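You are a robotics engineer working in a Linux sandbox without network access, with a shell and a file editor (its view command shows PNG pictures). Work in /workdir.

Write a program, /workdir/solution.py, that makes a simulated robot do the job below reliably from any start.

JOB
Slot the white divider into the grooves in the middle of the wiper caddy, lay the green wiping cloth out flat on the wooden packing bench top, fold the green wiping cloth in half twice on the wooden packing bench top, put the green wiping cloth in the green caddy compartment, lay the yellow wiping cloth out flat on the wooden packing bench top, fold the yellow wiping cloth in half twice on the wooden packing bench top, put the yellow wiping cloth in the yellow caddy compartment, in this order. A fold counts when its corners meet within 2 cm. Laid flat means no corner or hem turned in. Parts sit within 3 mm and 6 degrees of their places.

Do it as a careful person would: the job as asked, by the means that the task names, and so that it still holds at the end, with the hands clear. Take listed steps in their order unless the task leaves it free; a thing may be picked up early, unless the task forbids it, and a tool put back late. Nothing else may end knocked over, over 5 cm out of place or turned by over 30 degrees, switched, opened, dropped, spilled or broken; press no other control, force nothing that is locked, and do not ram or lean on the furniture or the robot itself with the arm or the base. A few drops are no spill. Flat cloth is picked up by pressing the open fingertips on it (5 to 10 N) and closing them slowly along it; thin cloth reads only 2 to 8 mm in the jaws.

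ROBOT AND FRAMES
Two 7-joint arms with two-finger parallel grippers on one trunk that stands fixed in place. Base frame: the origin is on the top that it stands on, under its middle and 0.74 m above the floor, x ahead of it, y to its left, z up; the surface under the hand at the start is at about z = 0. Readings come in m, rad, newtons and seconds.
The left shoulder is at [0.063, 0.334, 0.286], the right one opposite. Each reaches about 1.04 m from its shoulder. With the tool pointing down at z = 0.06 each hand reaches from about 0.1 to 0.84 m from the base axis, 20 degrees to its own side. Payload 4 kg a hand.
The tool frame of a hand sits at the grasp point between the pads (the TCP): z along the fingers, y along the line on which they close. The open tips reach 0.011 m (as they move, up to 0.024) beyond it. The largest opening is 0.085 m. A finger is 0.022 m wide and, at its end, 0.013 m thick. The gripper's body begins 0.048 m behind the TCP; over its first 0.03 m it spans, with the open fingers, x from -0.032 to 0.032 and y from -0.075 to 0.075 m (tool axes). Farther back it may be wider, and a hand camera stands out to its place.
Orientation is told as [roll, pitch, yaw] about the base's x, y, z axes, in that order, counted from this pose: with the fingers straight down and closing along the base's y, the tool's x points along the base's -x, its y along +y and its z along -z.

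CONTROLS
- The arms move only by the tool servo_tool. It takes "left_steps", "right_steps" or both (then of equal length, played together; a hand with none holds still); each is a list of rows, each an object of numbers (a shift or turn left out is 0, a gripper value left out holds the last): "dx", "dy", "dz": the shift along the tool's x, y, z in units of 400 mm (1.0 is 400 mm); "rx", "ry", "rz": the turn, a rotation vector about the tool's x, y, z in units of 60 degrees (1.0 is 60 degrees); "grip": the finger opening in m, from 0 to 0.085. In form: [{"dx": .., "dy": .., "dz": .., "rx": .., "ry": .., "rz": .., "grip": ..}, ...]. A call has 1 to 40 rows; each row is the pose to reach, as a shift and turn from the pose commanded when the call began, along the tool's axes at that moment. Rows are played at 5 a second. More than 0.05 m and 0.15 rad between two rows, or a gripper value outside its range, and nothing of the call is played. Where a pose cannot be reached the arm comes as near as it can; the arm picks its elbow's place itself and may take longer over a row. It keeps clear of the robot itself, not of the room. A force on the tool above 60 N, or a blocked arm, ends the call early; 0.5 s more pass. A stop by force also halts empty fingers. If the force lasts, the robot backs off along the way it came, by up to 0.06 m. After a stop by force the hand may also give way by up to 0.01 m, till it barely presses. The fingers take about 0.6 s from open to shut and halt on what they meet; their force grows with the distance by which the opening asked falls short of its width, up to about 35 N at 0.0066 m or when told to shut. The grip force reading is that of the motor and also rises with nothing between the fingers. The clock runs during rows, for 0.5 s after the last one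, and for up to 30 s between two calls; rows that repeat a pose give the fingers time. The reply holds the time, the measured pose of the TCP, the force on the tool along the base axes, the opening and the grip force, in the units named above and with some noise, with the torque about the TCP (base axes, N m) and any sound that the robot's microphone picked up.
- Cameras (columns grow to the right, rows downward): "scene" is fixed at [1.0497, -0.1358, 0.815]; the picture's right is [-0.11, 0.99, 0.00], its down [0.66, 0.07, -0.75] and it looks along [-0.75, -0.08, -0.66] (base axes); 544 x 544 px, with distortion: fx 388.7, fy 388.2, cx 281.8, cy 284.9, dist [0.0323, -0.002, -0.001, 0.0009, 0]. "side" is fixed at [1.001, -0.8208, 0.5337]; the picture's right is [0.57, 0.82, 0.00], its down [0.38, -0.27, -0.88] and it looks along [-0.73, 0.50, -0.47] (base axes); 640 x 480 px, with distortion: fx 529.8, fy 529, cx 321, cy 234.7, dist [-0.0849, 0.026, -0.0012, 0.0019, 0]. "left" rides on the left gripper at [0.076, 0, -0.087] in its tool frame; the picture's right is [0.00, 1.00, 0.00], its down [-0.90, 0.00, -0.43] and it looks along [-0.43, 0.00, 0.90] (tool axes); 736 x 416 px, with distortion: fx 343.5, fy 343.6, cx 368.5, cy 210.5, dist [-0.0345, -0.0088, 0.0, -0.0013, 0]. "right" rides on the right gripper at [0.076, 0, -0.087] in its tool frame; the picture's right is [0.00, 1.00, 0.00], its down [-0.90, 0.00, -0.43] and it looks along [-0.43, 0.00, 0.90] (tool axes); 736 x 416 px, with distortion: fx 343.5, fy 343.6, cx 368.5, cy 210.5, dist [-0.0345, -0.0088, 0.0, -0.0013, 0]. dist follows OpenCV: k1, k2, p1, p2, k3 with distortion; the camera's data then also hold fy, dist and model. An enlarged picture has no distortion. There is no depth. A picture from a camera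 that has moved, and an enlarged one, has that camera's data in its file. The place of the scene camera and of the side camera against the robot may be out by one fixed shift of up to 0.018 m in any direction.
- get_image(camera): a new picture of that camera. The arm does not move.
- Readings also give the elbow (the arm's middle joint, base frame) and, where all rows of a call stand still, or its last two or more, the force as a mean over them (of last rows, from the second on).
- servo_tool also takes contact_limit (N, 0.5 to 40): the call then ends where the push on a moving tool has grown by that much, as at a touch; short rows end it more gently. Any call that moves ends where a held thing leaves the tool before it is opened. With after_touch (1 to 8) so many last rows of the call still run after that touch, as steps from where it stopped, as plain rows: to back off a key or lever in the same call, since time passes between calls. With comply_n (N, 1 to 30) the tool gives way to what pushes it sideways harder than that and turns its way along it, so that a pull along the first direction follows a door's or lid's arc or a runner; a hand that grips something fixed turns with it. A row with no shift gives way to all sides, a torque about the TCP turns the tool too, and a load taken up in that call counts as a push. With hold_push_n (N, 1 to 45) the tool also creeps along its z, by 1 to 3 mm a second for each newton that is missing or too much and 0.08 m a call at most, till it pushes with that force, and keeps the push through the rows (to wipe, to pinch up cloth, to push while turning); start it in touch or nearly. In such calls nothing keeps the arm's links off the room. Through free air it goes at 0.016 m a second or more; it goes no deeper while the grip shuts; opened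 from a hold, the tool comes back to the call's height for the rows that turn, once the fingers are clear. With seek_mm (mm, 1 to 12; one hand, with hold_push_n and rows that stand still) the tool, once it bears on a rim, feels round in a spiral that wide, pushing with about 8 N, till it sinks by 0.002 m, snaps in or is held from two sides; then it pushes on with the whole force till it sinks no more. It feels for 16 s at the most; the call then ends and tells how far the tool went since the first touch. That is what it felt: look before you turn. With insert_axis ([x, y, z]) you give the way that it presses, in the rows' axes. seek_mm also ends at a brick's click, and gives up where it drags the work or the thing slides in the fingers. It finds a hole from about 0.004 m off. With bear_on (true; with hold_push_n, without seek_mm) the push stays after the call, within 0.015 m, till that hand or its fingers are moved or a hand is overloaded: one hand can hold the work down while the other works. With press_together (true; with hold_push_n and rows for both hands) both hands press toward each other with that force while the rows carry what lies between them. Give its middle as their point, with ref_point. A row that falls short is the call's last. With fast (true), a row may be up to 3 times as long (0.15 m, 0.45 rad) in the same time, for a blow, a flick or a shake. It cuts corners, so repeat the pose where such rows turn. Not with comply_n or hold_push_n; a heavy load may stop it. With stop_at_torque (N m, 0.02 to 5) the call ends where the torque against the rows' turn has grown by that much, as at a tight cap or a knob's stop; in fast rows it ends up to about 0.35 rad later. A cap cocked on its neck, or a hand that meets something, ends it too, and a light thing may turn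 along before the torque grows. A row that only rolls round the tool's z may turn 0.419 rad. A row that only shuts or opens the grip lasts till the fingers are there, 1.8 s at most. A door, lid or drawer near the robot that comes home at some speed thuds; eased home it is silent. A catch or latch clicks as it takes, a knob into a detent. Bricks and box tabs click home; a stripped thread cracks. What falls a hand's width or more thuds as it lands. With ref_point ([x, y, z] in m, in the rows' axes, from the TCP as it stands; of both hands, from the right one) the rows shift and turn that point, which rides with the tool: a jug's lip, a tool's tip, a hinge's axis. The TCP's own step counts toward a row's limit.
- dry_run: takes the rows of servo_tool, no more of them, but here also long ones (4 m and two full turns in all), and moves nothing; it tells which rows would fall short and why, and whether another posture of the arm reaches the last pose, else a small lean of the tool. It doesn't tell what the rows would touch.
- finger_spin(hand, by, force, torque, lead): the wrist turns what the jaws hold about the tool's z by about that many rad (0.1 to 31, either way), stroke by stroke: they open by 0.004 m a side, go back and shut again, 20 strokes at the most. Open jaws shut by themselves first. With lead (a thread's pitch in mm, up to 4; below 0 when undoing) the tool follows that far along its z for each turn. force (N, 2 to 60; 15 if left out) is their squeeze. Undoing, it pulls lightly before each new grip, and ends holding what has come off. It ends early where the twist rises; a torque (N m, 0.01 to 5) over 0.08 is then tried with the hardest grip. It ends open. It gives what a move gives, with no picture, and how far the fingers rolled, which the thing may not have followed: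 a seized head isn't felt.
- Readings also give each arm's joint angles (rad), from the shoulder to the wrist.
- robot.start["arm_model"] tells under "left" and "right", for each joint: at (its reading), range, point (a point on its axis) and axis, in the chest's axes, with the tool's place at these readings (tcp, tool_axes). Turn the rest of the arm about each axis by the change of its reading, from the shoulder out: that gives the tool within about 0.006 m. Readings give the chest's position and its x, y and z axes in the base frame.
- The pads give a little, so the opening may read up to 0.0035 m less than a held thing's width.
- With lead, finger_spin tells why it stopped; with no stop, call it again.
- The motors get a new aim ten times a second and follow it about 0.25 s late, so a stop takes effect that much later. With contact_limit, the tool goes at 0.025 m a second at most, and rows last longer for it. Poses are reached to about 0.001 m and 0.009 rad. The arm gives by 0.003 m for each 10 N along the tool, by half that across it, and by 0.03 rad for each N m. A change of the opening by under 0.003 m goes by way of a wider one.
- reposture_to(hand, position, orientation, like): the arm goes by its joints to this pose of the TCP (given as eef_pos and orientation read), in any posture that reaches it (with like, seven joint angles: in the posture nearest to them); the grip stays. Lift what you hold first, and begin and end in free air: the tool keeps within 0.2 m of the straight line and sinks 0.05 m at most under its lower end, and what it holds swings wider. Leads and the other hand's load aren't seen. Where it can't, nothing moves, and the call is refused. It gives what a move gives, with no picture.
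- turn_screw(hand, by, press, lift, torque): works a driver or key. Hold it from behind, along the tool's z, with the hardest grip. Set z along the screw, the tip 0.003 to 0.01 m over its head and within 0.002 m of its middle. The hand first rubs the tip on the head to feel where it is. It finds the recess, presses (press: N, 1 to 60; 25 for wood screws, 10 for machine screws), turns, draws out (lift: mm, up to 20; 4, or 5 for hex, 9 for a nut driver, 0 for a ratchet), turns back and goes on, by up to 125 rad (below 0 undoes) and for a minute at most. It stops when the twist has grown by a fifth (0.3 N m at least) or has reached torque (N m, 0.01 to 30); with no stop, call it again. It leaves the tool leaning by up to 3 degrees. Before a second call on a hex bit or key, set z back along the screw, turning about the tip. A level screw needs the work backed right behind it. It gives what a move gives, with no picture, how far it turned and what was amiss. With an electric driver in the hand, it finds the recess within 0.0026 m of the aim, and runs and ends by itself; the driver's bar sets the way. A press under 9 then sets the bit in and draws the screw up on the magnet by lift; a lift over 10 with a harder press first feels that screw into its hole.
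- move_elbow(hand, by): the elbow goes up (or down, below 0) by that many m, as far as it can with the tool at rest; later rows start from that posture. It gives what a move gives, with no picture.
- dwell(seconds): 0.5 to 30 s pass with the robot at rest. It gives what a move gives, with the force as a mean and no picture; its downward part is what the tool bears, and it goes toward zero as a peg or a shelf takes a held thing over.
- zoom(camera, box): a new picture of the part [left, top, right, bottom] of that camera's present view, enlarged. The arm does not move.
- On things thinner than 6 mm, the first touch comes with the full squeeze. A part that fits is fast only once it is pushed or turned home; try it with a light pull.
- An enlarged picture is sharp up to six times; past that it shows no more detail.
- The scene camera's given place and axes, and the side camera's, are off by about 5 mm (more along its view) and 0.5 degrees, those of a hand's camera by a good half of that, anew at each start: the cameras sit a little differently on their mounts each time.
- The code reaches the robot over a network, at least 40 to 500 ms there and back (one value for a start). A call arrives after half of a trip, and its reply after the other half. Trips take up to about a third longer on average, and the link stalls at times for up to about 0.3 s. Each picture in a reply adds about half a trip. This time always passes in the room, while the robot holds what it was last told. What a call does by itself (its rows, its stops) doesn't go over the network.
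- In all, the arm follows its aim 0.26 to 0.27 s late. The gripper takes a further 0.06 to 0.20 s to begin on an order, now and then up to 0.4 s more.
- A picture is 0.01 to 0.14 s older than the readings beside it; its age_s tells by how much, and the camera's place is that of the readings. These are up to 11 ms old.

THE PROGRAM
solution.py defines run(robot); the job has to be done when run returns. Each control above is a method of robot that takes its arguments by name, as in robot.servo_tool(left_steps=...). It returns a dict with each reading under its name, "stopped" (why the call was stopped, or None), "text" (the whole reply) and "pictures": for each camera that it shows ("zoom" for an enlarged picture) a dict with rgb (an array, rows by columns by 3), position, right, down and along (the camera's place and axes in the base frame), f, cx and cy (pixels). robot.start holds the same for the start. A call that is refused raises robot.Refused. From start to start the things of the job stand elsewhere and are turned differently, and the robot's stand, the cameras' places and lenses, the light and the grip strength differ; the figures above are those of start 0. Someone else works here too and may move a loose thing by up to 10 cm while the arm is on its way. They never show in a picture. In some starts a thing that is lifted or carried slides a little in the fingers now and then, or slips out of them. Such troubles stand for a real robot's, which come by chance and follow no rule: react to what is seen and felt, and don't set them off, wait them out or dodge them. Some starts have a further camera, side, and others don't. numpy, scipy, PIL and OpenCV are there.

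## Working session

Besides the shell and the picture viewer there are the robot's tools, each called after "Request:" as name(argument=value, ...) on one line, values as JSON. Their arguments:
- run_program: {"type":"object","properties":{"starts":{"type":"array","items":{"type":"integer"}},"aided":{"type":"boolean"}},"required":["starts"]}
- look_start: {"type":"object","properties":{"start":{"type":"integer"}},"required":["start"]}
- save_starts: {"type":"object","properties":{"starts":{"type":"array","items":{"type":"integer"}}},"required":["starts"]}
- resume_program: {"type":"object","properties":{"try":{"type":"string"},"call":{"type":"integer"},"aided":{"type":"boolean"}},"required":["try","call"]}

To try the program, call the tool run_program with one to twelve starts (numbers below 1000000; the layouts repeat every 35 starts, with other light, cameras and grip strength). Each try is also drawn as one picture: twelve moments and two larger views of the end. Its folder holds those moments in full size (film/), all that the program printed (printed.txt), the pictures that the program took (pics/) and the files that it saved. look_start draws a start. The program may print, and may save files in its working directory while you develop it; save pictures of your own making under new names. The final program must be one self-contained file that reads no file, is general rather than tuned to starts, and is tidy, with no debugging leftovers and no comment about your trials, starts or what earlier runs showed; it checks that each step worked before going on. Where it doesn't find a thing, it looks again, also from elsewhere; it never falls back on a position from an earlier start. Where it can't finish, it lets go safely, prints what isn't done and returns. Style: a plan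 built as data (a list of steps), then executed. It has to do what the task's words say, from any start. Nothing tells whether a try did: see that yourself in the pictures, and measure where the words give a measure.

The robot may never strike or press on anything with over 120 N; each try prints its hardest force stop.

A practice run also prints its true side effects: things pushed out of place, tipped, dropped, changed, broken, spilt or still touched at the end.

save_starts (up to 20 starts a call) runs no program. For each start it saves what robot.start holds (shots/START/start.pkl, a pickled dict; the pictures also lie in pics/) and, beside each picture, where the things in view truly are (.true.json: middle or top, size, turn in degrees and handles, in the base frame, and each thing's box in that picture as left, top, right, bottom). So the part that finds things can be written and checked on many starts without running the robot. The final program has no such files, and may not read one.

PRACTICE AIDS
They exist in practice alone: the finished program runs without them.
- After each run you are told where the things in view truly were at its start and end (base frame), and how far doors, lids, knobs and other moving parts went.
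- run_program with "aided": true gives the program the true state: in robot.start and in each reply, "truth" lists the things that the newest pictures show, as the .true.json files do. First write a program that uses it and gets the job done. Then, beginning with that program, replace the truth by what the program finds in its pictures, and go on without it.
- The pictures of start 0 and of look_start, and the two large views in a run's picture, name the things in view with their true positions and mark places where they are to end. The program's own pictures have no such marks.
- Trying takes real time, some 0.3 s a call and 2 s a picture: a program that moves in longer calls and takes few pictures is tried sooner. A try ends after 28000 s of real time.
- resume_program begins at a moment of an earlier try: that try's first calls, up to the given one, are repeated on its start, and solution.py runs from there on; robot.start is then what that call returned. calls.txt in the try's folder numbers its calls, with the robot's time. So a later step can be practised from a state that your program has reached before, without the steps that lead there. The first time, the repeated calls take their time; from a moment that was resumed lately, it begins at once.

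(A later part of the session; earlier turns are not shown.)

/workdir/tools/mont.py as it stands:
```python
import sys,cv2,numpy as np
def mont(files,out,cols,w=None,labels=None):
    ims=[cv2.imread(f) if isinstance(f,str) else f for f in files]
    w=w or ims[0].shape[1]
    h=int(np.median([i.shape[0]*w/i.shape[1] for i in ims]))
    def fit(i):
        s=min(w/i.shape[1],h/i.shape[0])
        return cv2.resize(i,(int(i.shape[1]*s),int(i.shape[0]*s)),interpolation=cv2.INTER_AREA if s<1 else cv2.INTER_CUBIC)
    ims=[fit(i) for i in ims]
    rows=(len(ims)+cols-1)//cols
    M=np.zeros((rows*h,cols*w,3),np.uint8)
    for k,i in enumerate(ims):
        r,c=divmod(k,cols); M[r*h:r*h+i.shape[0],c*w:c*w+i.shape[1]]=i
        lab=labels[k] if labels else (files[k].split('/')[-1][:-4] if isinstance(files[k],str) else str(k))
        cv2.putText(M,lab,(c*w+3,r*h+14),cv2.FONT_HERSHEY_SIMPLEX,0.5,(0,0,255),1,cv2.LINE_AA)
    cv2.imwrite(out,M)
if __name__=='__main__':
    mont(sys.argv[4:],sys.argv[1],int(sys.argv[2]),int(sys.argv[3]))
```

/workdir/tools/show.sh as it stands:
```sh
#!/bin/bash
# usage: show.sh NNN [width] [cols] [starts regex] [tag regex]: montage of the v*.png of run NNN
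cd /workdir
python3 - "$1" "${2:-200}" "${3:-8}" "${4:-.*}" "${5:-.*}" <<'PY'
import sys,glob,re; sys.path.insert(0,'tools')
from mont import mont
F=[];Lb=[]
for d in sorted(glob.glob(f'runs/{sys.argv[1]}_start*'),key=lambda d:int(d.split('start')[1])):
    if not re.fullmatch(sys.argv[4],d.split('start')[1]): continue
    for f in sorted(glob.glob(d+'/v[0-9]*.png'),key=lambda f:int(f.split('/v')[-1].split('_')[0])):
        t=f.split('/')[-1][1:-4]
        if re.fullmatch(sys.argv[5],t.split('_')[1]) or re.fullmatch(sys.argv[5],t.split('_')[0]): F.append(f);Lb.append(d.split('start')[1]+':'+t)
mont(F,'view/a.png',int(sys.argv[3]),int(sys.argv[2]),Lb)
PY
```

```bash
cd /workdir; python3 tools/brief.py 043; tools/show.sh 043 200 8 '.*' 'fine|folded|clasp|stowed'
```

```text
== 7 in 0.016 seated [-0.0008,-0.001,0.0005,-0.0007]
82 #1g a0.42 PICK flaw 1.784 right g2.4
124 #2g a0.42 R c8.0 s0.17 t0.8 w1 g5.8/1.9
168 #3g a0.75 R c2.8 s0.26 t0.1 w-1 g2.3/2.4
212 #4g a0.93 271,266 m20,20 r0.41 R c3.2 s0.27 t1.6 w-1 g2.3/2.0
249 #5g a0.93 264,272 m27,26 r0.54 R c2.5 s0.27 t1.6 w-1 g2.5/2.2
284 #6g a0.85 242,271 m11,10 r0.33 R c3.2 s0.27 t0.1 w1 g2.4/2.2
318 #7g a0.86 239,271 m4,5 r0.10 R c2.7 s0.26 t-0.0 w-1 g2.6/5.4
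357 #8g a0.77 212,274 m6,7 r0.40 R c3.8 s0.27 t-0.0 w1 g2.5/6.0
400 #9g a0.86 237,272 m7,7 r0.14 R c2.7 s0.28 t-0.1 w-1 g2.6/2.5
434 #10g a0.76 207,274 m7,5 r0.43 R c3.9 s0.27 t0.0 w1 g2.2/2.5
471 #11g a0.87 239,274 m3,4 r0.09 R c2.2 s0.27 t-0.0 w-1 g2.3/2.6 FAILED the green cloth would not lie flat
== 8 in 0.016 seated [0.0001,-0.0003,-0.0001,-0.001]
66 #1g a0.43 R c4.6 s0.21 t-0.1 w-1 g2.1/7.2
102 #2g a0.82 R c3.3 s0.27 t-0.0 w1 g2.0/3.9
139 #3g a0.95 268,273 m20,29 r0.26 R c2.2 s0.23 t-0.0 w-1 g2.5/6.3
174 #4g a0.99 274,272 m16,23 r0.09 R c2.4 s0.27 t1.6 w-1 g5.1/2.4
209 #5g a0.91 263,270 m15,17 r0.46 R c3.1 s0.27 t0.1 w1 g6.7/2.2
242 #6g a0.91 262,272 m27,30 r0.30 R c3.2 s0.27 t-1.6 w-1 g2.3/2.4
275 #7g a0.98 273,270 m6,7 r0.08 FLAT g6.5/2.4
303 #8g a0.49 138,270 m5,5 r0.09 FOLD extra [0.002,-0.001] g8.1
334 #10g a0.22 130,135 m9,12 r0.27 FOLD extra [-0.005,-0.002]
349 #13g a0.22 130,133 m10,12 r0.27 g7.3
373 #17g a0.24 138,134 m9,12 r0.40 STOW off [-0.006,0.001] [0.004,0.005]
376 #20y a0.26 PICK flaw 2.06 left g6.1
   394 !left p=[0.076,-0.128,0.049] miss=0.447 0.07 f=[-0.1,-0.3,-0.4] gap=0.0 q=[1.13,0.76,-0.64,1.78,0.6,0.81,-1.29] stopped in row 3 (left hand): the held thing left the tool TROUBLE stopped in row 3 (left hand): the held thing left the tool; th
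410 #21y a0.27 PICK flaw 3.889 right g8.4
446 #22y a0.23 PICK flaw 2.309 right g2.0
480 #23y a0.41 R c6.1 s0.27 t1.1 w1 g0.1/2.3 TROUBLE a pinch missed the cloth
507 #24y a0.41 R c7.7 s0.15 t1.0 w1 g1.8/5.9
544 #25y a0.41 R c9.8 s0.20 t0.1 w1 g2.1/8.6
580 #26y a0.73 R c3.4 s0.25 t0.1 w-1 g5.6/6.1
617 #27y a0.95 267,271 m11,14 r0.27 R c2.8 s0.27 t0.0 w1 g5.5/6.8
650 #28y a0.91 262,271 m13,15 r0.44 R c2.3 s0.27 t0.1 w-1 g2.4/6.0
684 #29y a0.99 273,274 m5,6 r0.15 FLAT g2.2/2.4
708 #30y a0.49 138,273 m8,6 r0.37 FOLD extra [0.002,-0.001] g6.3
740 #32y a0.27 138,152 m15,15 r0.24 FOLD extra [0.001,0.015] FAILED the corners do not meet
749 #35y a0.27 138,154 m15,15 r0.26 R c7.7 s0.13 t-1.4 w-1 g4.8/5.4
788 #36y a0.31 R c10.0 s0.14 t-1.6 w-1 g2.3/5.9
831 #37y a0.60 R c4.6 s0.22 t1.5 w-1 g2.1/5.5
869 #38y a0.93 266,270 m15,20 r0.31 R c3.8 s0.22 t1.5 w-1 g5.4/5.7
905 #39y a0.96 271,272 m20,29 r0.34 R c3.1 s0.27 t1.6 w-1 g2.5/2.1
935 #40y a0.94 264,274 m17,23 r0.50 R c4.4 s0.27 t-0.1 w1 g6.8/7.5
   951 !left p=[0.505,0.191,0.036] miss=0.287 0.11 f=[1.4,0.6,1.6] gap=0.0 q=[0.52,0.69,0.32,1.79,-0.32,0.7,-1.78] stopped in row 3 (left hand): the held thing left the tool
   951 !right p=[0.53,-0.041,0.038] miss=0.296 0.11 f=[1.2,0.1,3.6] gap=0.0024 q=[0.35,0.86,-0.36,1.43,0.35,0.91,0.81] stopped in row 3 (left hand): the held thing left the tool TROUBLE stopped in row 3 (left hand): the held thing left the tool; th
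972 #41y a0.76 R c3.2 s0.21 t-0.8 w-1 g5.6/2.4
1011 #42y a0.99 277,273 m27,37 r0.38 R c3.6 s0.27 t-1.6 w-1 g2.5/5.6
1048 #43y a0.99 276,275 m27,38 r0.25 R c3.0 s0.27 t-1.5 w-1 g4.6/2.3
1084 #44y a0.94 270,271 m28,38 r0.27 R c2.4 s0.28 t1.6 w-1 g6.3/2.2
1121 #45y a0.98 272,276 m28,39 r0.27 R c4.1 s0.27 t-1.5 w-1 g4.6/2.2 FAILED the yellow cloth would not lie flat
== 9 in 0.016 seated [-0.0,0.0,0.0004,-0.0014]
66 #1g a0.25 PICK flaw 2.083 right g4.2
108 #2g a0.51 R c9.0 s0.18 t-0.5 w1 g6.0/6.8
146 #3g a0.48 R c10.2 s0.18 t1.5 w-1 g4.8/4.2
184 #4g a0.80 R c4.2 s0.25 t-0.4 w1 g4.1/4.9
222 #5g a0.97 274,272 m16,16 r0.18 R c3.5 s0.24 t-1.5 w-1 g3.9/3.5
266 #6g a0.89 R c2.8 s0.27 t-1.7 w-1 g2.1/2.3
302 #7g a0.98 274,274 m19,9 r0.29 R c2.7 s0.27 t-0.0 w1 g1.8/3.6
337 #8g a0.82 R c1.5 s0.27 t0.0 w-1 g2.4/2.4
371 #9g a0.76 206,276 m7,7 r0.43 R c2.6 s0.27 t-0.0 w1 g2.4/5.3
409 #10g a0.92 253,275 m7,5 r0.17 R c4.1 s0.25 t1.7 w-1 g2.1/6.3
444 #11g a0.92 270,256 m7,8 r0.20 R c3.8 s0.27 t1.5 w-1 g4.6/4.6 FAILED the green cloth would not lie flat
== 10 in 0.017 seated [0.0001,0.0005,-0.0001,-0.0]
74 #1g a0.25 PICK flaw 2.878 right g7.8
118 #2g a0.28 PICK flaw 2.097 right g4.7
159 #3g a0.48 R c6.8 s0.14 t-0.7 w1 g7.7/5.4
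201 #4g a0.69 R c3.3 s0.21 t-0.2 w-1 g4.6/2.5
245 #5g a0.85 R c4.2 s0.26 t-1.7 w-1 g2.3/6.4
284 #6g a0.99 273,273 m5,5 r0.09 FLAT g4.4/2.3
316 #7g a0.50 137,273 m4,5 r0.32 FOLD extra [0.0,0.0] g11.9
348 #9g a0.28 FOLD extra [0.01,0.04] FAILED the corners do not meet
358 #12g a0.28 PICK flaw 2.643 right g2.2
393 #13g a0.30 PICK flaw 1.751 right g5.9
434 #14g a0.23 PICK flaw 3.437 right g3.9
469 #15g a0.32 R c6.8 s0.13 t1.6 w-1 g8.0/7.5
   488 !left p=[0.387,0.236,0.036] miss=0.264 1.59 f=[0.4,0.2,1.0] gap=0.002 q=[0.08,0.66,-0.22,1.91,0.1,0.84,-0.37] stopped in row 3 (right hand): the held thing left the tool
   488 !right p=[0.293,0.241,0.038] miss=0.297 1.60 f=[1.5,0.8,2.9] gap=0.0 q=[1.43,0.92,0.22,1.29,0.11,0.88,-1.44] stopped in row 3 (right hand): the held thing left the tool TROUBLE stopped in row 3 (right hand): the held thing left the tool; t
   491 !right p=[0.292,0.239,0.121] miss=0.029 0.00 f=[-0.3,0.1,0.3] gap=0.0501 q=[1.22,0.82,-0.21,1.2,0.45,1.12,-1.62] None
498 #16g a0.31 R c12.4 s0.16 t1.7 w-1 g5.1/0.7 TROUBLE a pinch missed the cloth
532 #17g a0.35 R c7.3 s0.18 t1.8 w-1
   540 !left p=[0.346,0.23,0.136] miss=0.131 0.22 f=[0.3,-0.1,-0.1] gap=0.0413 q=[1.08,0.28,0.93,2.19,-0.32,0.82,-0.01] stopped in row 18 (left hand): the arm was blocked (arm n
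   540 !right p=[0.234,0.187,0.129] miss=0.153 0.13 f=[0.6,1.0,-0.4] gap=0.0421 q=[1.17,0.68,-0.18,1.42,0.18,1.03,-1.82] stopped in row 18 (left hand): the arm was blocked (arm  TROUBLE stopped in row 18 (left hand): the arm was blocked (arm near t
558 #18g a0.35 R c10.9 s0.17 t1.8 w-1
   565 !left p=[0.342,0.235,0.121] miss=0.115 0.14 f=[-0.6,0.0,0.1] gap=0.0416 q=[0.99,0.28,0.8,2.23,-0.28,0.74,-0.01] None
   565 !right p=[0.228,0.205,0.12] miss=0.133 0.12 f=[-0.1,0.6,0.6] gap=0.0416 q=[1.29,0.76,-0.07,1.27,0.17,1.15,-1.84] None TROUBLE an arm fell short of its pose
579 #19g a0.35 PICK flaw 1.649 right g5.6
616 #20g a0.23 PICK flaw 2.679 right g2.6
651 #21g a0.39 R c9.9 s0.13 t0.7 w1 g2.0/2.4
685 #22g a0.55 267,162 m17,23 r0.65 R c5.3 s0.26 t1.5 w-1 g2.6/4.6 FAILED the green cloth would not lie flat
```

```bash
cd /workdir; ls; wc -l src/*; cat src/a_core.py
```

```text
__pycache__
exp
old
pics
runs
shots
solution.py
src
start0
tools
view
  271 src/a_core.py
  299 src/b_vision.py
  461 src/c_job.py
   36 src/d_plan.py
   54 src/z_dev.py
 1121 total
"""Slots the divider into the wiper caddy, then lays out, folds and stows the green and the yellow cloth."""
from contextlib import suppress

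import cv2
import numpy as np
from scipy import ndimage
from scipy.spatial.transform import Rotation as Rot

HANDS = ("left", "right")
SHOULDER = {"left": np.array([0.06, 0.33, 0.286]), "right": np.array([0.06, -0.33, 0.286])}
FINGERS_DOWN = np.diag([-1.0, 1.0, -1.0])
UP = np.array([0.0, 0.0, 1.0])
TIP = 0.024                                    # shut fingertips beyond the TCP
WRIST = 0.31 + TIP                             # wrist joint behind the fingertips
UPPER_ARM, FOREARM = 0.421, 0.314
CAMERA = np.array([0.076, 0.0, -0.087 - TIP])  # hand camera from the fingertips, tool axes
CAMERA_ROOM = 0.16                             # between two hands with a camera between them
WIDE = 0.085
EMPTY = 0.0007                                 # shut jaws that read less hold nothing

CADDY = np.array([0.372, 0.186])
RIM = 0.04
DIVIDER = np.array([0.178, 0.016, 0.036])
SIDE = 0.274                                   # of a cloth
PINCH = 0.042                                  # opening with which cloth is pinched
DEEP_PINCH = 0.066                             # the same, where two layers have to come up
BITE = 0.052                                   # of folded cloth that is pushed up between the fingers
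TILT = 0.08
INSET = np.array([0.013, 0.028])               # of a pinch from a corner: along the hem, and across it
ROUNDS = 14                                    # of unfolding, at most
WOOD = np.array([-0.19, 0.25])                 # chroma of the bench top


class Trouble(Exception):
    """A step did not work out."""


# ---------------------------------------------------------------- geometry

def unit(v):
    return np.asarray(v, float) / max(np.linalg.norm(v), 1e-12)


def distance(a, b):
    return float(np.linalg.norm(np.asarray(a) - b))


def heading(v):
    return float(np.arctan2(v[1], v[0]))


def along(angle):
    return np.array([np.cos(angle), np.sin(angle)])


def at(xy, z=0.0):
    return np.array([xy[0], xy[1], z], float)


def wrap(angle, period=2 * np.pi):
    return (angle + period / 2) % period - period / 2


def cross(a, b):
    return a[..., 0] * b[..., 1] - a[..., 1] * b[..., 0]


def turned(angle):
    return Rot.from_rotvec([0, 0, angle]).as_matrix()


def bearing(hand, p):
    return heading(np.asarray(p)[:2] - SHOULDER[hand][:2])


class Pose:
    """The place of the shut fingertips. They point down, are turned by yaw, then lean toward `lean` by its length."""

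    def __init__(self, p, yaw, lean=(0.0, 0.0)):
        self.p, self.yaw, self.lean = np.array(p, float), float(yaw), np.array(lean, float)
        self.R = Rot.from_rotvec([self.lean[1], -self.lean[0], 0]).as_matrix() @ turned(self.yaw) @ FINGERS_DOWN
        self.tcp = self.p - TIP * self.R[:, 2]

    @staticmethod
    def of(tcp, R, near):
        lean = unit(R[:2, 2]) * np.arccos(np.clip(-R[2, 2], -1, 1))
        upright = Rot.from_rotvec([-lean[1], lean[0], 0]).as_matrix() @ R @ FINGERS_DOWN
        return Pose(tcp + TIP * R[:, 2], near + wrap(heading(upright[:, 0]) - near), lean)

    def to(self, p):
        return Pose(p, self.yaw, self.lean)

    def by(self, shift):
        return self.to(self.p + shift)

    def mix(self, other, s):
        return Pose(*(a + s * (b - a) for a, b in ((self.p, other.p), (self.yaw, other.yaw), (self.lean, other.lean))))

    def angle_to(self, other):
        return float(Rot.from_matrix(self.R.T @ other.R).magnitude())


def stretch(hand, pose):
    """How far the wrist is from the shoulder."""
    return distance(pose.p - WRIST * pose.R[:, 2], SHOULDER[hand])


def within_reach(hand, pose):
    """The pose, leaned out or in just so far that the wrist is in the arm's range."""
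    out = along(bearing(hand, pose.p))
    for extra in sorted(np.arange(-1.2, 1.2, 0.02), key=abs):
        trial = Pose(pose.p, pose.yaw, pose.lean + extra * out)
        if 0.253 < stretch(hand, trial) < 0.71:
            return trial
    return pose


def jaw_yaw(hand, p, closing, near=None):
    """Of the two yaws that close the jaws along that heading, the one that suits the wrist."""
    near = bearing(hand, p) + np.pi if near is None else near
    return near + wrap(closing + np.pi / 2 - near, np.pi)


def splay(places):
    """Leans for hands at those places: where they are close together, they lean apart to make room for a camera."""
    if len(places) == 1:
        return {h: np.zeros(2) for h in places}
    line = (places["left"] - places["right"])[:2]
    need = np.clip((CAMERA_ROOM - np.linalg.norm(line)) / 0.12, 0, 0.66)
    right = max(need / 2, min(need, 0.2))
    return {"left": -unit(line) * (need - right), "right": unit(line) * right}


def shortfall(opening):
    """How far open fingertips stay behind shut ones."""
    return float(np.interp(opening, [0, 0.03, 0.05, 0.07, 0.085], [0, 0.0005, 0.003, 0.0075, 0.013]))


def overhead(hand, xy, height, facing):
    """The pose that has the hand's camera at that height over xy, the top of its picture toward `facing`.
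    Near the trunk the camera stays farther ahead and looks back."""
    ahead = max((0.3 if abs(xy[1] - SHOULDER[hand][1]) < 0.25 else 0.2) - xy[0], 0)
    pose = Pose(at(xy, height) + (ahead, 0, 0), facing + np.pi, along(facing) * 0.24 - (np.arctan2(ahead, height), 0))
    return within_reach(hand, pose.by(-pose.R @ CAMERA))


def hand_outline(pose, opening):
    """The outermost points of fingers, gripper body and camera."""
    sizes = ((0.011, opening / 2 + 0.013, 0), (0.018, opening / 2 + 0.025, -0.04), (0.032, 0.075, -0.072))
    points = [(a * x, b * y, z) for x, y, z in sizes for a in (1, -1) for b in (1, -1)]
    points += [CAMERA + (0.02, b * 0.03, 0.015) for b in (1, -1)]
    return pose.p + np.array(points) @ pose.R.T


# ---------------------------------------------------------------- the robot

class Bot:
    """Moves the hands by poses in the base frame and takes corrected pictures."""

    def __init__(self, robot):
        self.robot, self.last = robot, robot.start
        self.aim, self.gains, self.bias = {}, {}, {}
        self.shut = set()
        for hand in HANDS:
            self.aim[hand] = self.pose(hand)

    def pose(self, hand):
        tcp = np.array(self.last[hand + "_eef_pos"], float)
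        R = Rot.from_euler("xyz", self.last[hand + "_orientation"]).as_matrix() @ FINGERS_DOWN
        q = self.last[hand + "_joint angles"]
        roll = (q[6] + q[4] * np.cos(q[5])) * (1 if hand == "right" else -1)
        return Pose.of(tcp, R, self.aim[hand].yaw if hand in self.aim else bearing(hand, tcp) + np.pi + roll)

    def gap(self, hand):
        return self.last[hand + "_finger_gap"]

    def holds(self, *hands):
        return all(hand in self.shut and self.gap(hand) > EMPTY for hand in hands)

    def rows(self, hand, path):
        start, rows = self.aim[hand], []
        for pose, opening in path:
            shift = start.R.T @ (pose.tcp - start.tcp) / 0.4
            turn = Rot.from_matrix(start.R.T @ pose.R).as_rotvec() / np.radians(60)
            rows.append(dict(zip(("dx", "dy", "dz", "rx", "ry", "rz"), map(float, (*shift, *turn)))))
            if opening is not None:
                rows[-1]["grip"] = float(np.clip(opening, 0, WIDE))
        return rows

    def play(self, paths, **options):
        """Plays lists of (pose, opening), one for each hand. Tells whether a touch that was asked for ended them."""
        first, count = 0, len(next(iter(paths.values())))
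        while first < count:
            end = first + 1
            while end < min(count, first + 40) and all(self.aim[h].angle_to(paths[h][end][0]) < 2.9 for h in paths):
                end += 1
            steps = {h + "_steps": self.rows(h, paths[h][first:end]) for h in paths}
            self.last = self.robot.servo_tool(**steps, **options)
            stopped, short = self.last["stopped"], False
            for hand in paths:
                (goal, opening), got = paths[hand][end - 1], self.pose(hand)
                miss, twist = distance(got.p, goal.p), got.angle_to(goal)
                self.aim[hand] = got
                short |= not options and (miss > 0.025 or twist > 0.2)
                if opening is not None:
                    (self.shut.discard if opening else self.shut.add)(hand)
                if (stopped and "contact_limit" not in options) or (not options and (miss > 0.012 or twist > 0.08)):  # dev
                    note(self, f"  !{hand} p={r3(got.p)} miss={miss:.3f} {twist:.2f} f={self.last[hand + '_ft_force']} gap={self.gap(hand)} q={np.round(self.last[hand + '_joint angles'], 2).tolist()} {stopped}")  # dev
            if stopped and "contact_limit" in options and "left the tool" not in stopped:
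                return True
            if stopped or short:
                raise Trouble(stopped or "an arm fell short of its pose")
            first = end
        return False

    def move(self, *legs, step=0.044, hold=0, **options):
        """Goes straight from leg to leg. A leg maps hands to a pose, or to a pose and an opening."""
        now = {h: self.aim[h] for h in HANDS if any(h in leg for leg in legs)}
        paths = {h: [] for h in now}
        for leg in legs:
            goals = {h: leg.get(h, now[h]) for h in now}
            goals = {h: g if isinstance(g, tuple) else (g, None) for h, g in goals.items()}
            n = 1
            for h, (goal, _) in goals.items():
                turn = np.hypot(goal.yaw - now[h].yaw, distance(goal.lean, now[h].lean))
                n = max(n, int(np.ceil(max(distance(goal.p, now[h].p) / step, turn / 0.14))))
            while any(now[h].mix(g, k / n).angle_to(now[h].mix(g, (k + 1) / n)) > 0.145
                      for h, (g, _) in goals.items() for k in range(n)):
                n += 1
            for h, (goal, opening) in goals.items():
                paths[h] += [(now[h].mix(goal, (k + 1) / n), opening) for k in range(n)]
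                now[h] = goal
        return self.play({h: path + path[-1:] * hold for h, path in paths.items()}, **options)

    def grip(self, opening, *hands):
        self.move({h: (self.aim[h], opening) for h in hands})

    def rise(self, height, *hands):
        self.move({h: within_reach(h, self.aim[h].by(UP * max(height - self.aim[h].p[2], 0))) for h in hands})

    def settle(self, hand):
        """Brings an elbow that has wandered sideways back over its arm."""
        q, pose = np.array(self.last[hand + "_joint angles"]), self.pose(hand)
        if abs(q[2]) < 0.5:
            return
        wrist = pose.p - WRIST * pose.R[:, 2] - SHOULDER[hand]
        span = np.linalg.norm(wrist)
        lift = np.arccos(wrist[2] / span) - np.arccos(np.clip((UPPER_ARM ** 2 + span ** 2 - FOREARM ** 2) / (2 * UPPER_ARM * span), -1, 1))
        swing = heading(wrist) * (1 if hand == "right" else -1)
        like = [swing, lift, 0, q[3], 0, np.pi - lift - q[3], q[6] + q[4] * np.cos(q[5])]
        try:
            self.last = self.robot.reposture_to(hand=hand, position=self.last[hand + "_eef_pos"],
                                                orientation=self.last[hand + "_orientation"], like=list(map(float, like)))
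            self.aim[hand] = self.pose(hand)
        except self.robot.Refused:
            self.last = self.robot.move_elbow(hand=hand, by=0.2)
        note(self, "settle", hand, np.round(q, 1).tolist(), np.round(like, 1).tolist(), np.round(self.last[hand + "_joint angles"], 1).tolist())  # dev

    def picture(self, camera, box=None):
        if box is None:
            pic = self.robot.get_image(camera=camera)["pictures"][camera]
        else:
            pic = self.robot.zoom(camera=camera, box=box)["pictures"]["zoom"]
        return {**pic, "rgb": (pic["rgb"] * self.gains.get(camera, 1)).astype(np.uint8),
                "position": pic["position"] - self.bias.get(camera, np.zeros(3)) @ camera_axes(pic)}

    def calibrate(self, camera, pic, error):
        """Takes up a level error in what that picture showed."""
        self.bias[camera] = self.bias.get(camera, 0) + camera_axes(pic) @ at(error)
```

```bash
cd /workdir; cat src/b_vision.py
```

```text
# ---------------------------------------------------------------- pictures

def camera_axes(pic):
    return np.array([pic[k] for k in ("right", "down", "along")])


def project(pic, points):
    x, y, depth = np.moveaxis((np.asarray(points, float) - pic["position"]) @ camera_axes(pic).T, -1, 0)
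    x, y = x / np.maximum(depth, 1e-3), y / np.maximum(depth, 1e-3)
    k1, k2, p1, p2, k3 = pic.get("dist", np.zeros(5))
    r2 = np.minimum(x * x + y * y, 2.5)
    k = 1 + r2 * (k1 + r2 * (k2 + r2 * k3))
    x, y = x * k + 2 * p1 * x * y + p2 * (r2 + 2 * x * x), y * k + p1 * (r2 + 2 * y * y) + 2 * p2 * x * y
    return np.stack([pic["cx"] + pic["f"] * x, pic["cy"] + pic.get("fy", pic["f"]) * y], -1)


def chroma(rgb):
    r, g, b = np.moveaxis(np.log(rgb.astype(np.float32) + 4), -1, 0)
    return np.stack([g - r, g - b], -1)


def warmth(rgb):
    return chroma(rgb) @ [-1, 1]


def colour_mask(rgb, colour):
    over_red, over_blue = np.moveaxis(chroma(cv2.GaussianBlur(rgb, (0, 0), 0.7)), -1, 0)
    if colour == "green":
        return (over_red > 0.172) & (over_blue > 0.05)
    return (over_blue + 0.8 * over_red > 0.4) & (over_blue > 0.42) & (over_red < 0.17)


def largest(mask):
    labels, n = ndimage.label(mask)
    return labels == 1 + np.argmax(np.bincount(labels.ravel())[1:]) if n else mask


def outline_of(mask, place, step):
    """The anticlockwise outline of a mask, in points that are one step apart."""
    c = max(cv2.findContours(mask.astype(np.uint8), cv2.RETR_EXTERNAL, cv2.CHAIN_APPROX_NONE)[0], key=len)[:, 0]
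    c = place(ndimage.gaussian_filter1d(c.astype(float), 1.0, axis=0, mode="wrap"))
    c = c if cross(c, np.roll(c, -1, 0)).sum() > 0 else c[::-1]
    c = np.vstack([c, c[:1]])
    s = np.r_[0, np.cumsum(np.linalg.norm(np.diff(c, axis=0), axis=1))]
    return np.stack([np.interp(np.arange(0, s[-1], step), s, column) for column in c.T], 1)


def turning(outline, span):
    """How far an outline turns left within `span` points before and after each of its points."""
    a, b = outline - np.roll(outline, span, 0), np.roll(outline, -span, 0) - outline
    return np.arctan2(cross(a, b), (a * b).sum(1))


def fit_line(points):
    """The middle, the direction from first to last, and the scatter."""
    middle = points.mean(0)
    u = np.linalg.svd(points - middle, full_matrices=False)[2][0]
    u = u if u @ (points[-1] - points[0]) > 0 else -u
    return middle, u, float(np.sqrt(np.mean(cross(points - middle, u) ** 2)))


class Map:
    """A picture redrawn as a map of a level plane. Its columns count along `angle`, its rows a quarter turn left."""

    def __init__(self, pic, centre, z, half, step=0.001, angle=0.0):
        self.centre, self.step = np.array(centre[:2], float), step
        self.axes = np.array([along(angle), along(angle + np.pi / 2)])
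        self.middle = np.round(np.broadcast_to(half, 2) / step)
        self.xy = self.place(np.stack(np.meshgrid(*(np.arange(2 * n + 1) for n in self.middle)), -1))
        u = project(pic, np.dstack([self.xy, np.full(self.xy.shape[:2], z)])).astype(np.float32)
        self.seen = ((u > 1) & (u < np.array(pic["rgb"].shape[1::-1]) - 2)).all(-1)
        self.rgb = cv2.remap(pic["rgb"], u[..., 0], u[..., 1], cv2.INTER_LINEAR)

    def place(self, cells):
        return self.centre + (cells - self.middle) * self.step @ self.axes

    def sample(self, image, xy):
        cells = (np.asarray(xy) - self.centre) @ self.axes.T / self.step + self.middle
        return ndimage.map_coordinates(image.astype(np.float32), [cells[..., 1], cells[..., 0]], order=1, mode="nearest")

    def mean(self, image, size, shift=(0, 0)):
        """For each cell, the mean of the image over a box of that size that lies that far from the cell."""
        box = cv2.blur(image.astype(np.float32), tuple(int(round(s / self.step)) | 1 for s in size))
        return ndimage.shift(box, -np.round(np.array(shift[::-1]) / self.step), order=0)


def best_match(pic, centre, z, half, score):
    """The best (value, place, angle) of a score that is worked out on maps turned every way."""
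    found = []
    for angle in np.radians(np.arange(-90, 90, 5)):
        m = Map(pic, centre, z, half, 0.003, angle)
        values = score(m)
        cell = np.unravel_index(values.argmax(), values.shape)
        found.append((float(values[cell]), m.xy[cell], angle))
    return max(found, key=lambda f: f[0])


# ---------------------------------------------------------------- bench, caddy and divider

def white_balance(pic, centre):
    """Gains that give the bench top its usual colour."""
    m = Map(pic, centre, 0, (0.18, 0.3), 0.004)
    tints = chroma(m.rgb)[m.seen & (warmth(m.rgb) > 0.2)]
    mode = np.median(tints, 0)
    for _ in range(5):
        mode = tints[np.linalg.norm(tints - mode, axis=1) < 0.1].mean(0)
    red, blue = np.exp(mode - WOOD)
    return np.array([red, 1, blue]) / max(red, 1, blue)


def bench_share(pic, centre):
    """How much of a cloth's room about that place shows bare bench."""
    m = Map(pic, centre, 0, SIDE / 2 + 0.02, 0.004)
    return float(((warmth(m.rgb) > 0.1) & m.seen).mean())


def front_edge(pic, near):
    """The x at which the bench top ends, ahead of that place."""
    m = Map(pic, near + [0.1, 0], 0, (0.15, 0.025))
    profile = np.median(warmth(m.rgb) * m.seen, 0)
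    return m.xy[0, np.nonzero(profile > 0.5 * np.percentile(profile, 75))[0][-1], 0] - 0.008


def caddy_score(m):
    wood = (np.linalg.norm(chroma(cv2.blur(m.rgb, (3, 3))) - WOOD, axis=-1) < 0.15) & m.seen
    inside = m.mean(m.seen & ~wood, CADDY - 0.02)
    flanks = [m.mean(wood, (CADDY[0], 0.012), (0, s * (CADDY[1] / 2 + 0.02))) for s in (1, -1)]
    ends = [m.mean(wood, (0.009, CADDY[1]), (s * (CADDY[0] / 2 + 0.012), 0)) for s in (1, -1)]
    return inside * (0.7 * np.minimum(*flanks) + 0.15 * sum(ends))


def measure_caddy(pic, centre, angle):
    """The middle and direction of the rim's outline, in a picture taken from above its middle."""
    across = np.arange(0.02, -0.02, -0.00025)
    places = np.r_[-0.16:-0.03:0.02, 0.04:0.17:0.02]

    def edge(m, axis, sign, where):
        warm, found = warmth(m.rgb), []
        for t in where:
            xy = (m.centre + m.axes[axis] * sign * (CADDY[axis] / 2 + across[:, None, None])
                  + m.axes[1 - axis] * (t + np.arange(-4, 5)[:, None] * 0.001))
            fall = -ndimage.gaussian_filter1d(m.sample(warm, xy).mean(1), 3, order=1)
            k = int(np.clip(fall.argmax(), 8, len(fall) - 9))
            weight = np.maximum(fall[k - 8:k + 9] - 0.3 * fall[k], 0)
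            found.append(sign * (across[k - 8:k + 9] @ weight / (weight.sum() + 1e-9)))
        return np.array(found)

    for _ in range(3):
        m = Map(pic, centre, RIM, CADDY / 2 + 0.03, 0.0005, angle)
        sides = (edge(m, 1, 1, places) + edge(m, 1, -1, places)) / 2
        ends = [np.median(edge(m, 0, s, (-0.074, -0.066, 0.066, 0.074))) for s in (1, -1)]
        slope = np.median((sides[7:] - sides[:7]) / (places[7:] - places[:7]))
        centre = m.centre + m.axes[0] * np.mean(ends) + m.axes[1] * np.median(sides - slope * places)
        angle += slope
    return centre, angle


def label_side(pic, centre, angle, colour):
    """+1 or -1: the half of the caddy, along its direction, whose floor has a label of that colour."""
    m = Map(pic, centre, 0.004, CADDY / 2 - 0.015, 0.002, angle)
    over_red, over_blue = np.moveaxis(chroma(m.rgb), -1, 0)
    label = (over_blue > 0.18) & ((over_red > 0.2) == (colour == "green"))
    side = np.sign((m.xy[label] - centre) @ m.axes[0]).sum()
    if abs(side) < 50:
        raise Trouble(f"the {colour} compartment was not found")
    return np.sign(side)


def whiteness(m):
    return m.rgb.min(-1).astype(np.float32) * m.seen


def divider_score(m):
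    white = whiteness(m)
    lift = m.mean(white, (0.03, 0.008)) - np.maximum(*(m.mean(white, (0.03, 0.009), (0, s)) for s in (-0.036, 0.036)))
    parts = [m.mean(lift, (0, 0), (s, 0)) for s in (-0.06, -0.03, 0, 0.03, 0.06)]
    beyond = np.maximum(*(m.mean(lift, (0, 0), (s, 0)) for s in (-0.125, 0.125)))
    return (np.min(parts, 0) + np.mean(parts, 0) - np.maximum(beyond, 0)) / 2


def measure_divider(pic, centre, angle, z=DIVIDER[2]):
    """The middle, direction, length and width of the divider's top face."""
    m = Map(pic, centre, z, (0.13, 0.06), 0.0005, angle)
    white = cv2.GaussianBlur(whiteness(m), (0, 0), 1)
    top = np.percentile(white[100:141, 160:361], 80)
    points = m.xy[largest(ndimage.binary_opening(white > (top + np.median(white)) / 2, iterations=3))]
    if len(points) < 500:
        return centre, angle, 0.0, 0.0
    centre, u, _ = fit_line(points)
    s, t = (points - centre) @ u, cross(u, points - centre)
    ends = np.percentile(s[np.abs(t) <= max(0.0015, np.percentile(np.abs(t), 5))], [0.2, 99.8])
    return centre + u * ends.mean(), heading(u), ends[1] - ends[0], t[np.abs(s) < 0.06].std() * np.sqrt(12)


# ---------------------------------------------------------------- cloth

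def spot_cloth(pic, centre, colour):
    """Roughly where that cloth lies, or None."""
    m = Map(pic, centre, 0.01, (0.36, 0.6), 0.004)
    mask = largest(ndimage.binary_opening(colour_mask(m.rgb, colour) & m.seen))
    return m.xy[mask].mean(0) if mask.sum() * m.step ** 2 > 0.005 else None


class Site:
    """A place on a cloth's outline, the two ways that lead from it over the cloth, and how unfit it is for a pinch."""

    def __init__(self, cloth, index, tip, back, ahead, flaw):
        self.index, self.tip, self.back, self.ahead = index, tip, back, ahead
        s, t = np.mgrid[0.005:0.045:0.002, 0.005:0.045:0.002]
        self.flaw = flaw + cloth.map.sample(cloth.shade, tip + s[..., None] * back + t[..., None] * ahead).std() / 0.05

    def ways(self, sense):
        """The way along the outline in that sense, and the way square to it into the cloth."""
        u = self.ahead if sense > 0 else self.back
        return u, sense * np.array([-u[1], u[0]])


class Lying:
    """A cloth seen from above."""

    def __init__(self, pic, colour, centre, z):
        m = self.map = Map(pic, centre, z, 0.3)
        self.mask = ndimage.binary_fill_holes(largest(ndimage.binary_opening(colour_mask(m.rgb, colour) & m.seen)))
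        self.area = self.mask.sum() * m.step ** 2
        self.found = self.area > 0.005
        if not self.found:
            return
        self.whole = not (self.mask & ~ndimage.binary_erosion(m.seen, iterations=3)).any()
        self.centre = m.xy[self.mask].mean(0)
        self.outline = outline_of(self.mask, m.place, m.step)
        self.shade = cv2.GaussianBlur(np.log(m.rgb.astype(np.float32) + 4).mean(-1), (0, 0), 1.5)
        self.bend = turning(self.outline, 8)
        vertices = (self.bend == ndimage.maximum_filter1d(self.bend, 17, mode="wrap")) & (self.bend > 0.6)
        self.corners = sorted(map(self.corner, np.nonzero(vertices)[0]), key=lambda c: c.flaw)
        wood = (warmth(cv2.blur(m.rgb, (5, 5))) > 0.1) & ~colour_mask(m.rgb, "yellow")
        self.room = ndimage.distance_transform_edt(ndimage.binary_closing(wood | self.mask, iterations=3)) * m.step

    def room_at(self, xy):
        """How far the nearest thing is that is neither bench top nor this cloth."""
        return float(self.map.sample(self.room, [xy])[0])

    def line(self, index, sense, first, last):
        return fit_line(self.outline[(index + sense * np.arange(first, last)) % len(self.outline)])

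    def corner(self, index):
        (a, back, wavy_a), (b, ahead, wavy_b) = self.line(index, -1, 4, 40), self.line(index, 1, 4, 40)
        tip = a + back * cross(b - a, ahead) / (cross(back, ahead) + 1e-12)
        blunt = distance(tip, self.outline[index])
        skew = abs(np.degrees(np.arccos(np.clip(back @ ahead, -1, 1))) - 90)
        flaw = skew / 12 + (wavy_a + wavy_b) / 0.0015 + min(blunt, 0.02) / 0.005
        return Site(self, index, tip if blunt < 0.008 else self.outline[index], back, ahead, flaw)

    def edge(self, index, sense):
        """A site on the outline from which a straight piece of it runs on in that sense."""
        _, u, wavy = self.line(index, sense, 0, 36)
        return Site(self, index, self.outline[index], *(sense * np.array([-u[1], u[0]]), u)[::sense], 0.8 + wavy / 0.00075)

    def hems(self):
        """(flaw, end, end) for smooth stretches of hem that start at a corner. An end is its place and its two ways."""
        found, count = [], len(self.outline)
        tangent = np.roll(self.outline, -10, 0) - np.roll(self.outline, 10, 0)
        inward = tangent[:, ::-1] * (-1, 1) / np.linalg.norm(tangent, axis=1, keepdims=True)
        band = self.outline[:, None] + inward[:, None] * np.arange(0.005, 0.03, 0.003)[:, None]
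        rolled = self.map.sample(self.shade, band).std(1) / 0.025
        for a in self.corners[:4]:
            for sense in (1, -1):
                run = (a.index + sense * np.arange(round(1.08 * SIDE / self.map.step))) % count
                kinks = np.nonzero(np.abs(self.bend[run[22:]]) > 0.55)[0]
                run = run[:kinks[0] + 34] if len(kinks) else run
                sites = [(k, self.edge(run[k], -sense)) for k in range(134, len(run) - 10, 6)]
                sites += [(k, b) for b in self.corners for k in np.nonzero(run == b.index)[0] if k > 134]
                for k, b in sites:
                    ends, span = [(a.tip, *a.ways(sense)), (b.tip, *b.ways(-sense))], distance(a.tip, b.tip)
                    skew = np.arccos(np.clip(-ends[0][1] @ ends[1][1], -1, 1))
                    flaw = 0.8 * a.flaw + 0.5 * b.flaw + np.median(rolled[run[:k]]) + skew / 0.5 + abs(span - SIDE) / 0.045
                    found.append((flaw, *ends))
        return sorted(found, key=lambda f: f[0])

    def box(self):
        """The middle, the axes (the first one nearest to x) and the size of the rectangle that the outline follows."""
        angle = wrap(np.radians(cv2.minAreaRect(self.outline.astype(np.float32))[2]), np.pi / 2)
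        axes = np.array([along(angle), along(angle + np.pi / 2)])
        low, high = np.percentile(self.outline @ axes.T, [8, 92], axis=0)
        return (low + high) / 2 @ axes, axes, high - low

    def misfit(self):
        """How far the outline strays from that rectangle, and how far it stays from the rectangle's corners."""
        centre, axes, size = self.box()
        points = (self.outline - centre) @ axes.T
        stray = np.abs((np.abs(points) - size / 2).max(1)).max()
        return stray, max(np.linalg.norm(points - size / 2 * (a, b), axis=1).min() for a in (1, -1) for b in (1, -1))

    def relief(self):
        """The strongest shading by creases and lumps."""
        inner = ndimage.binary_erosion(self.mask, iterations=6).astype(np.float32)
        level = cv2.GaussianBlur(self.shade * inner, (0, 0), 20) / (cv2.GaussianBlur(inner, (0, 0), 20) + 1e-6)
        return float(np.percentile(np.abs(self.shade - level)[inner > 0], 99.8))
```

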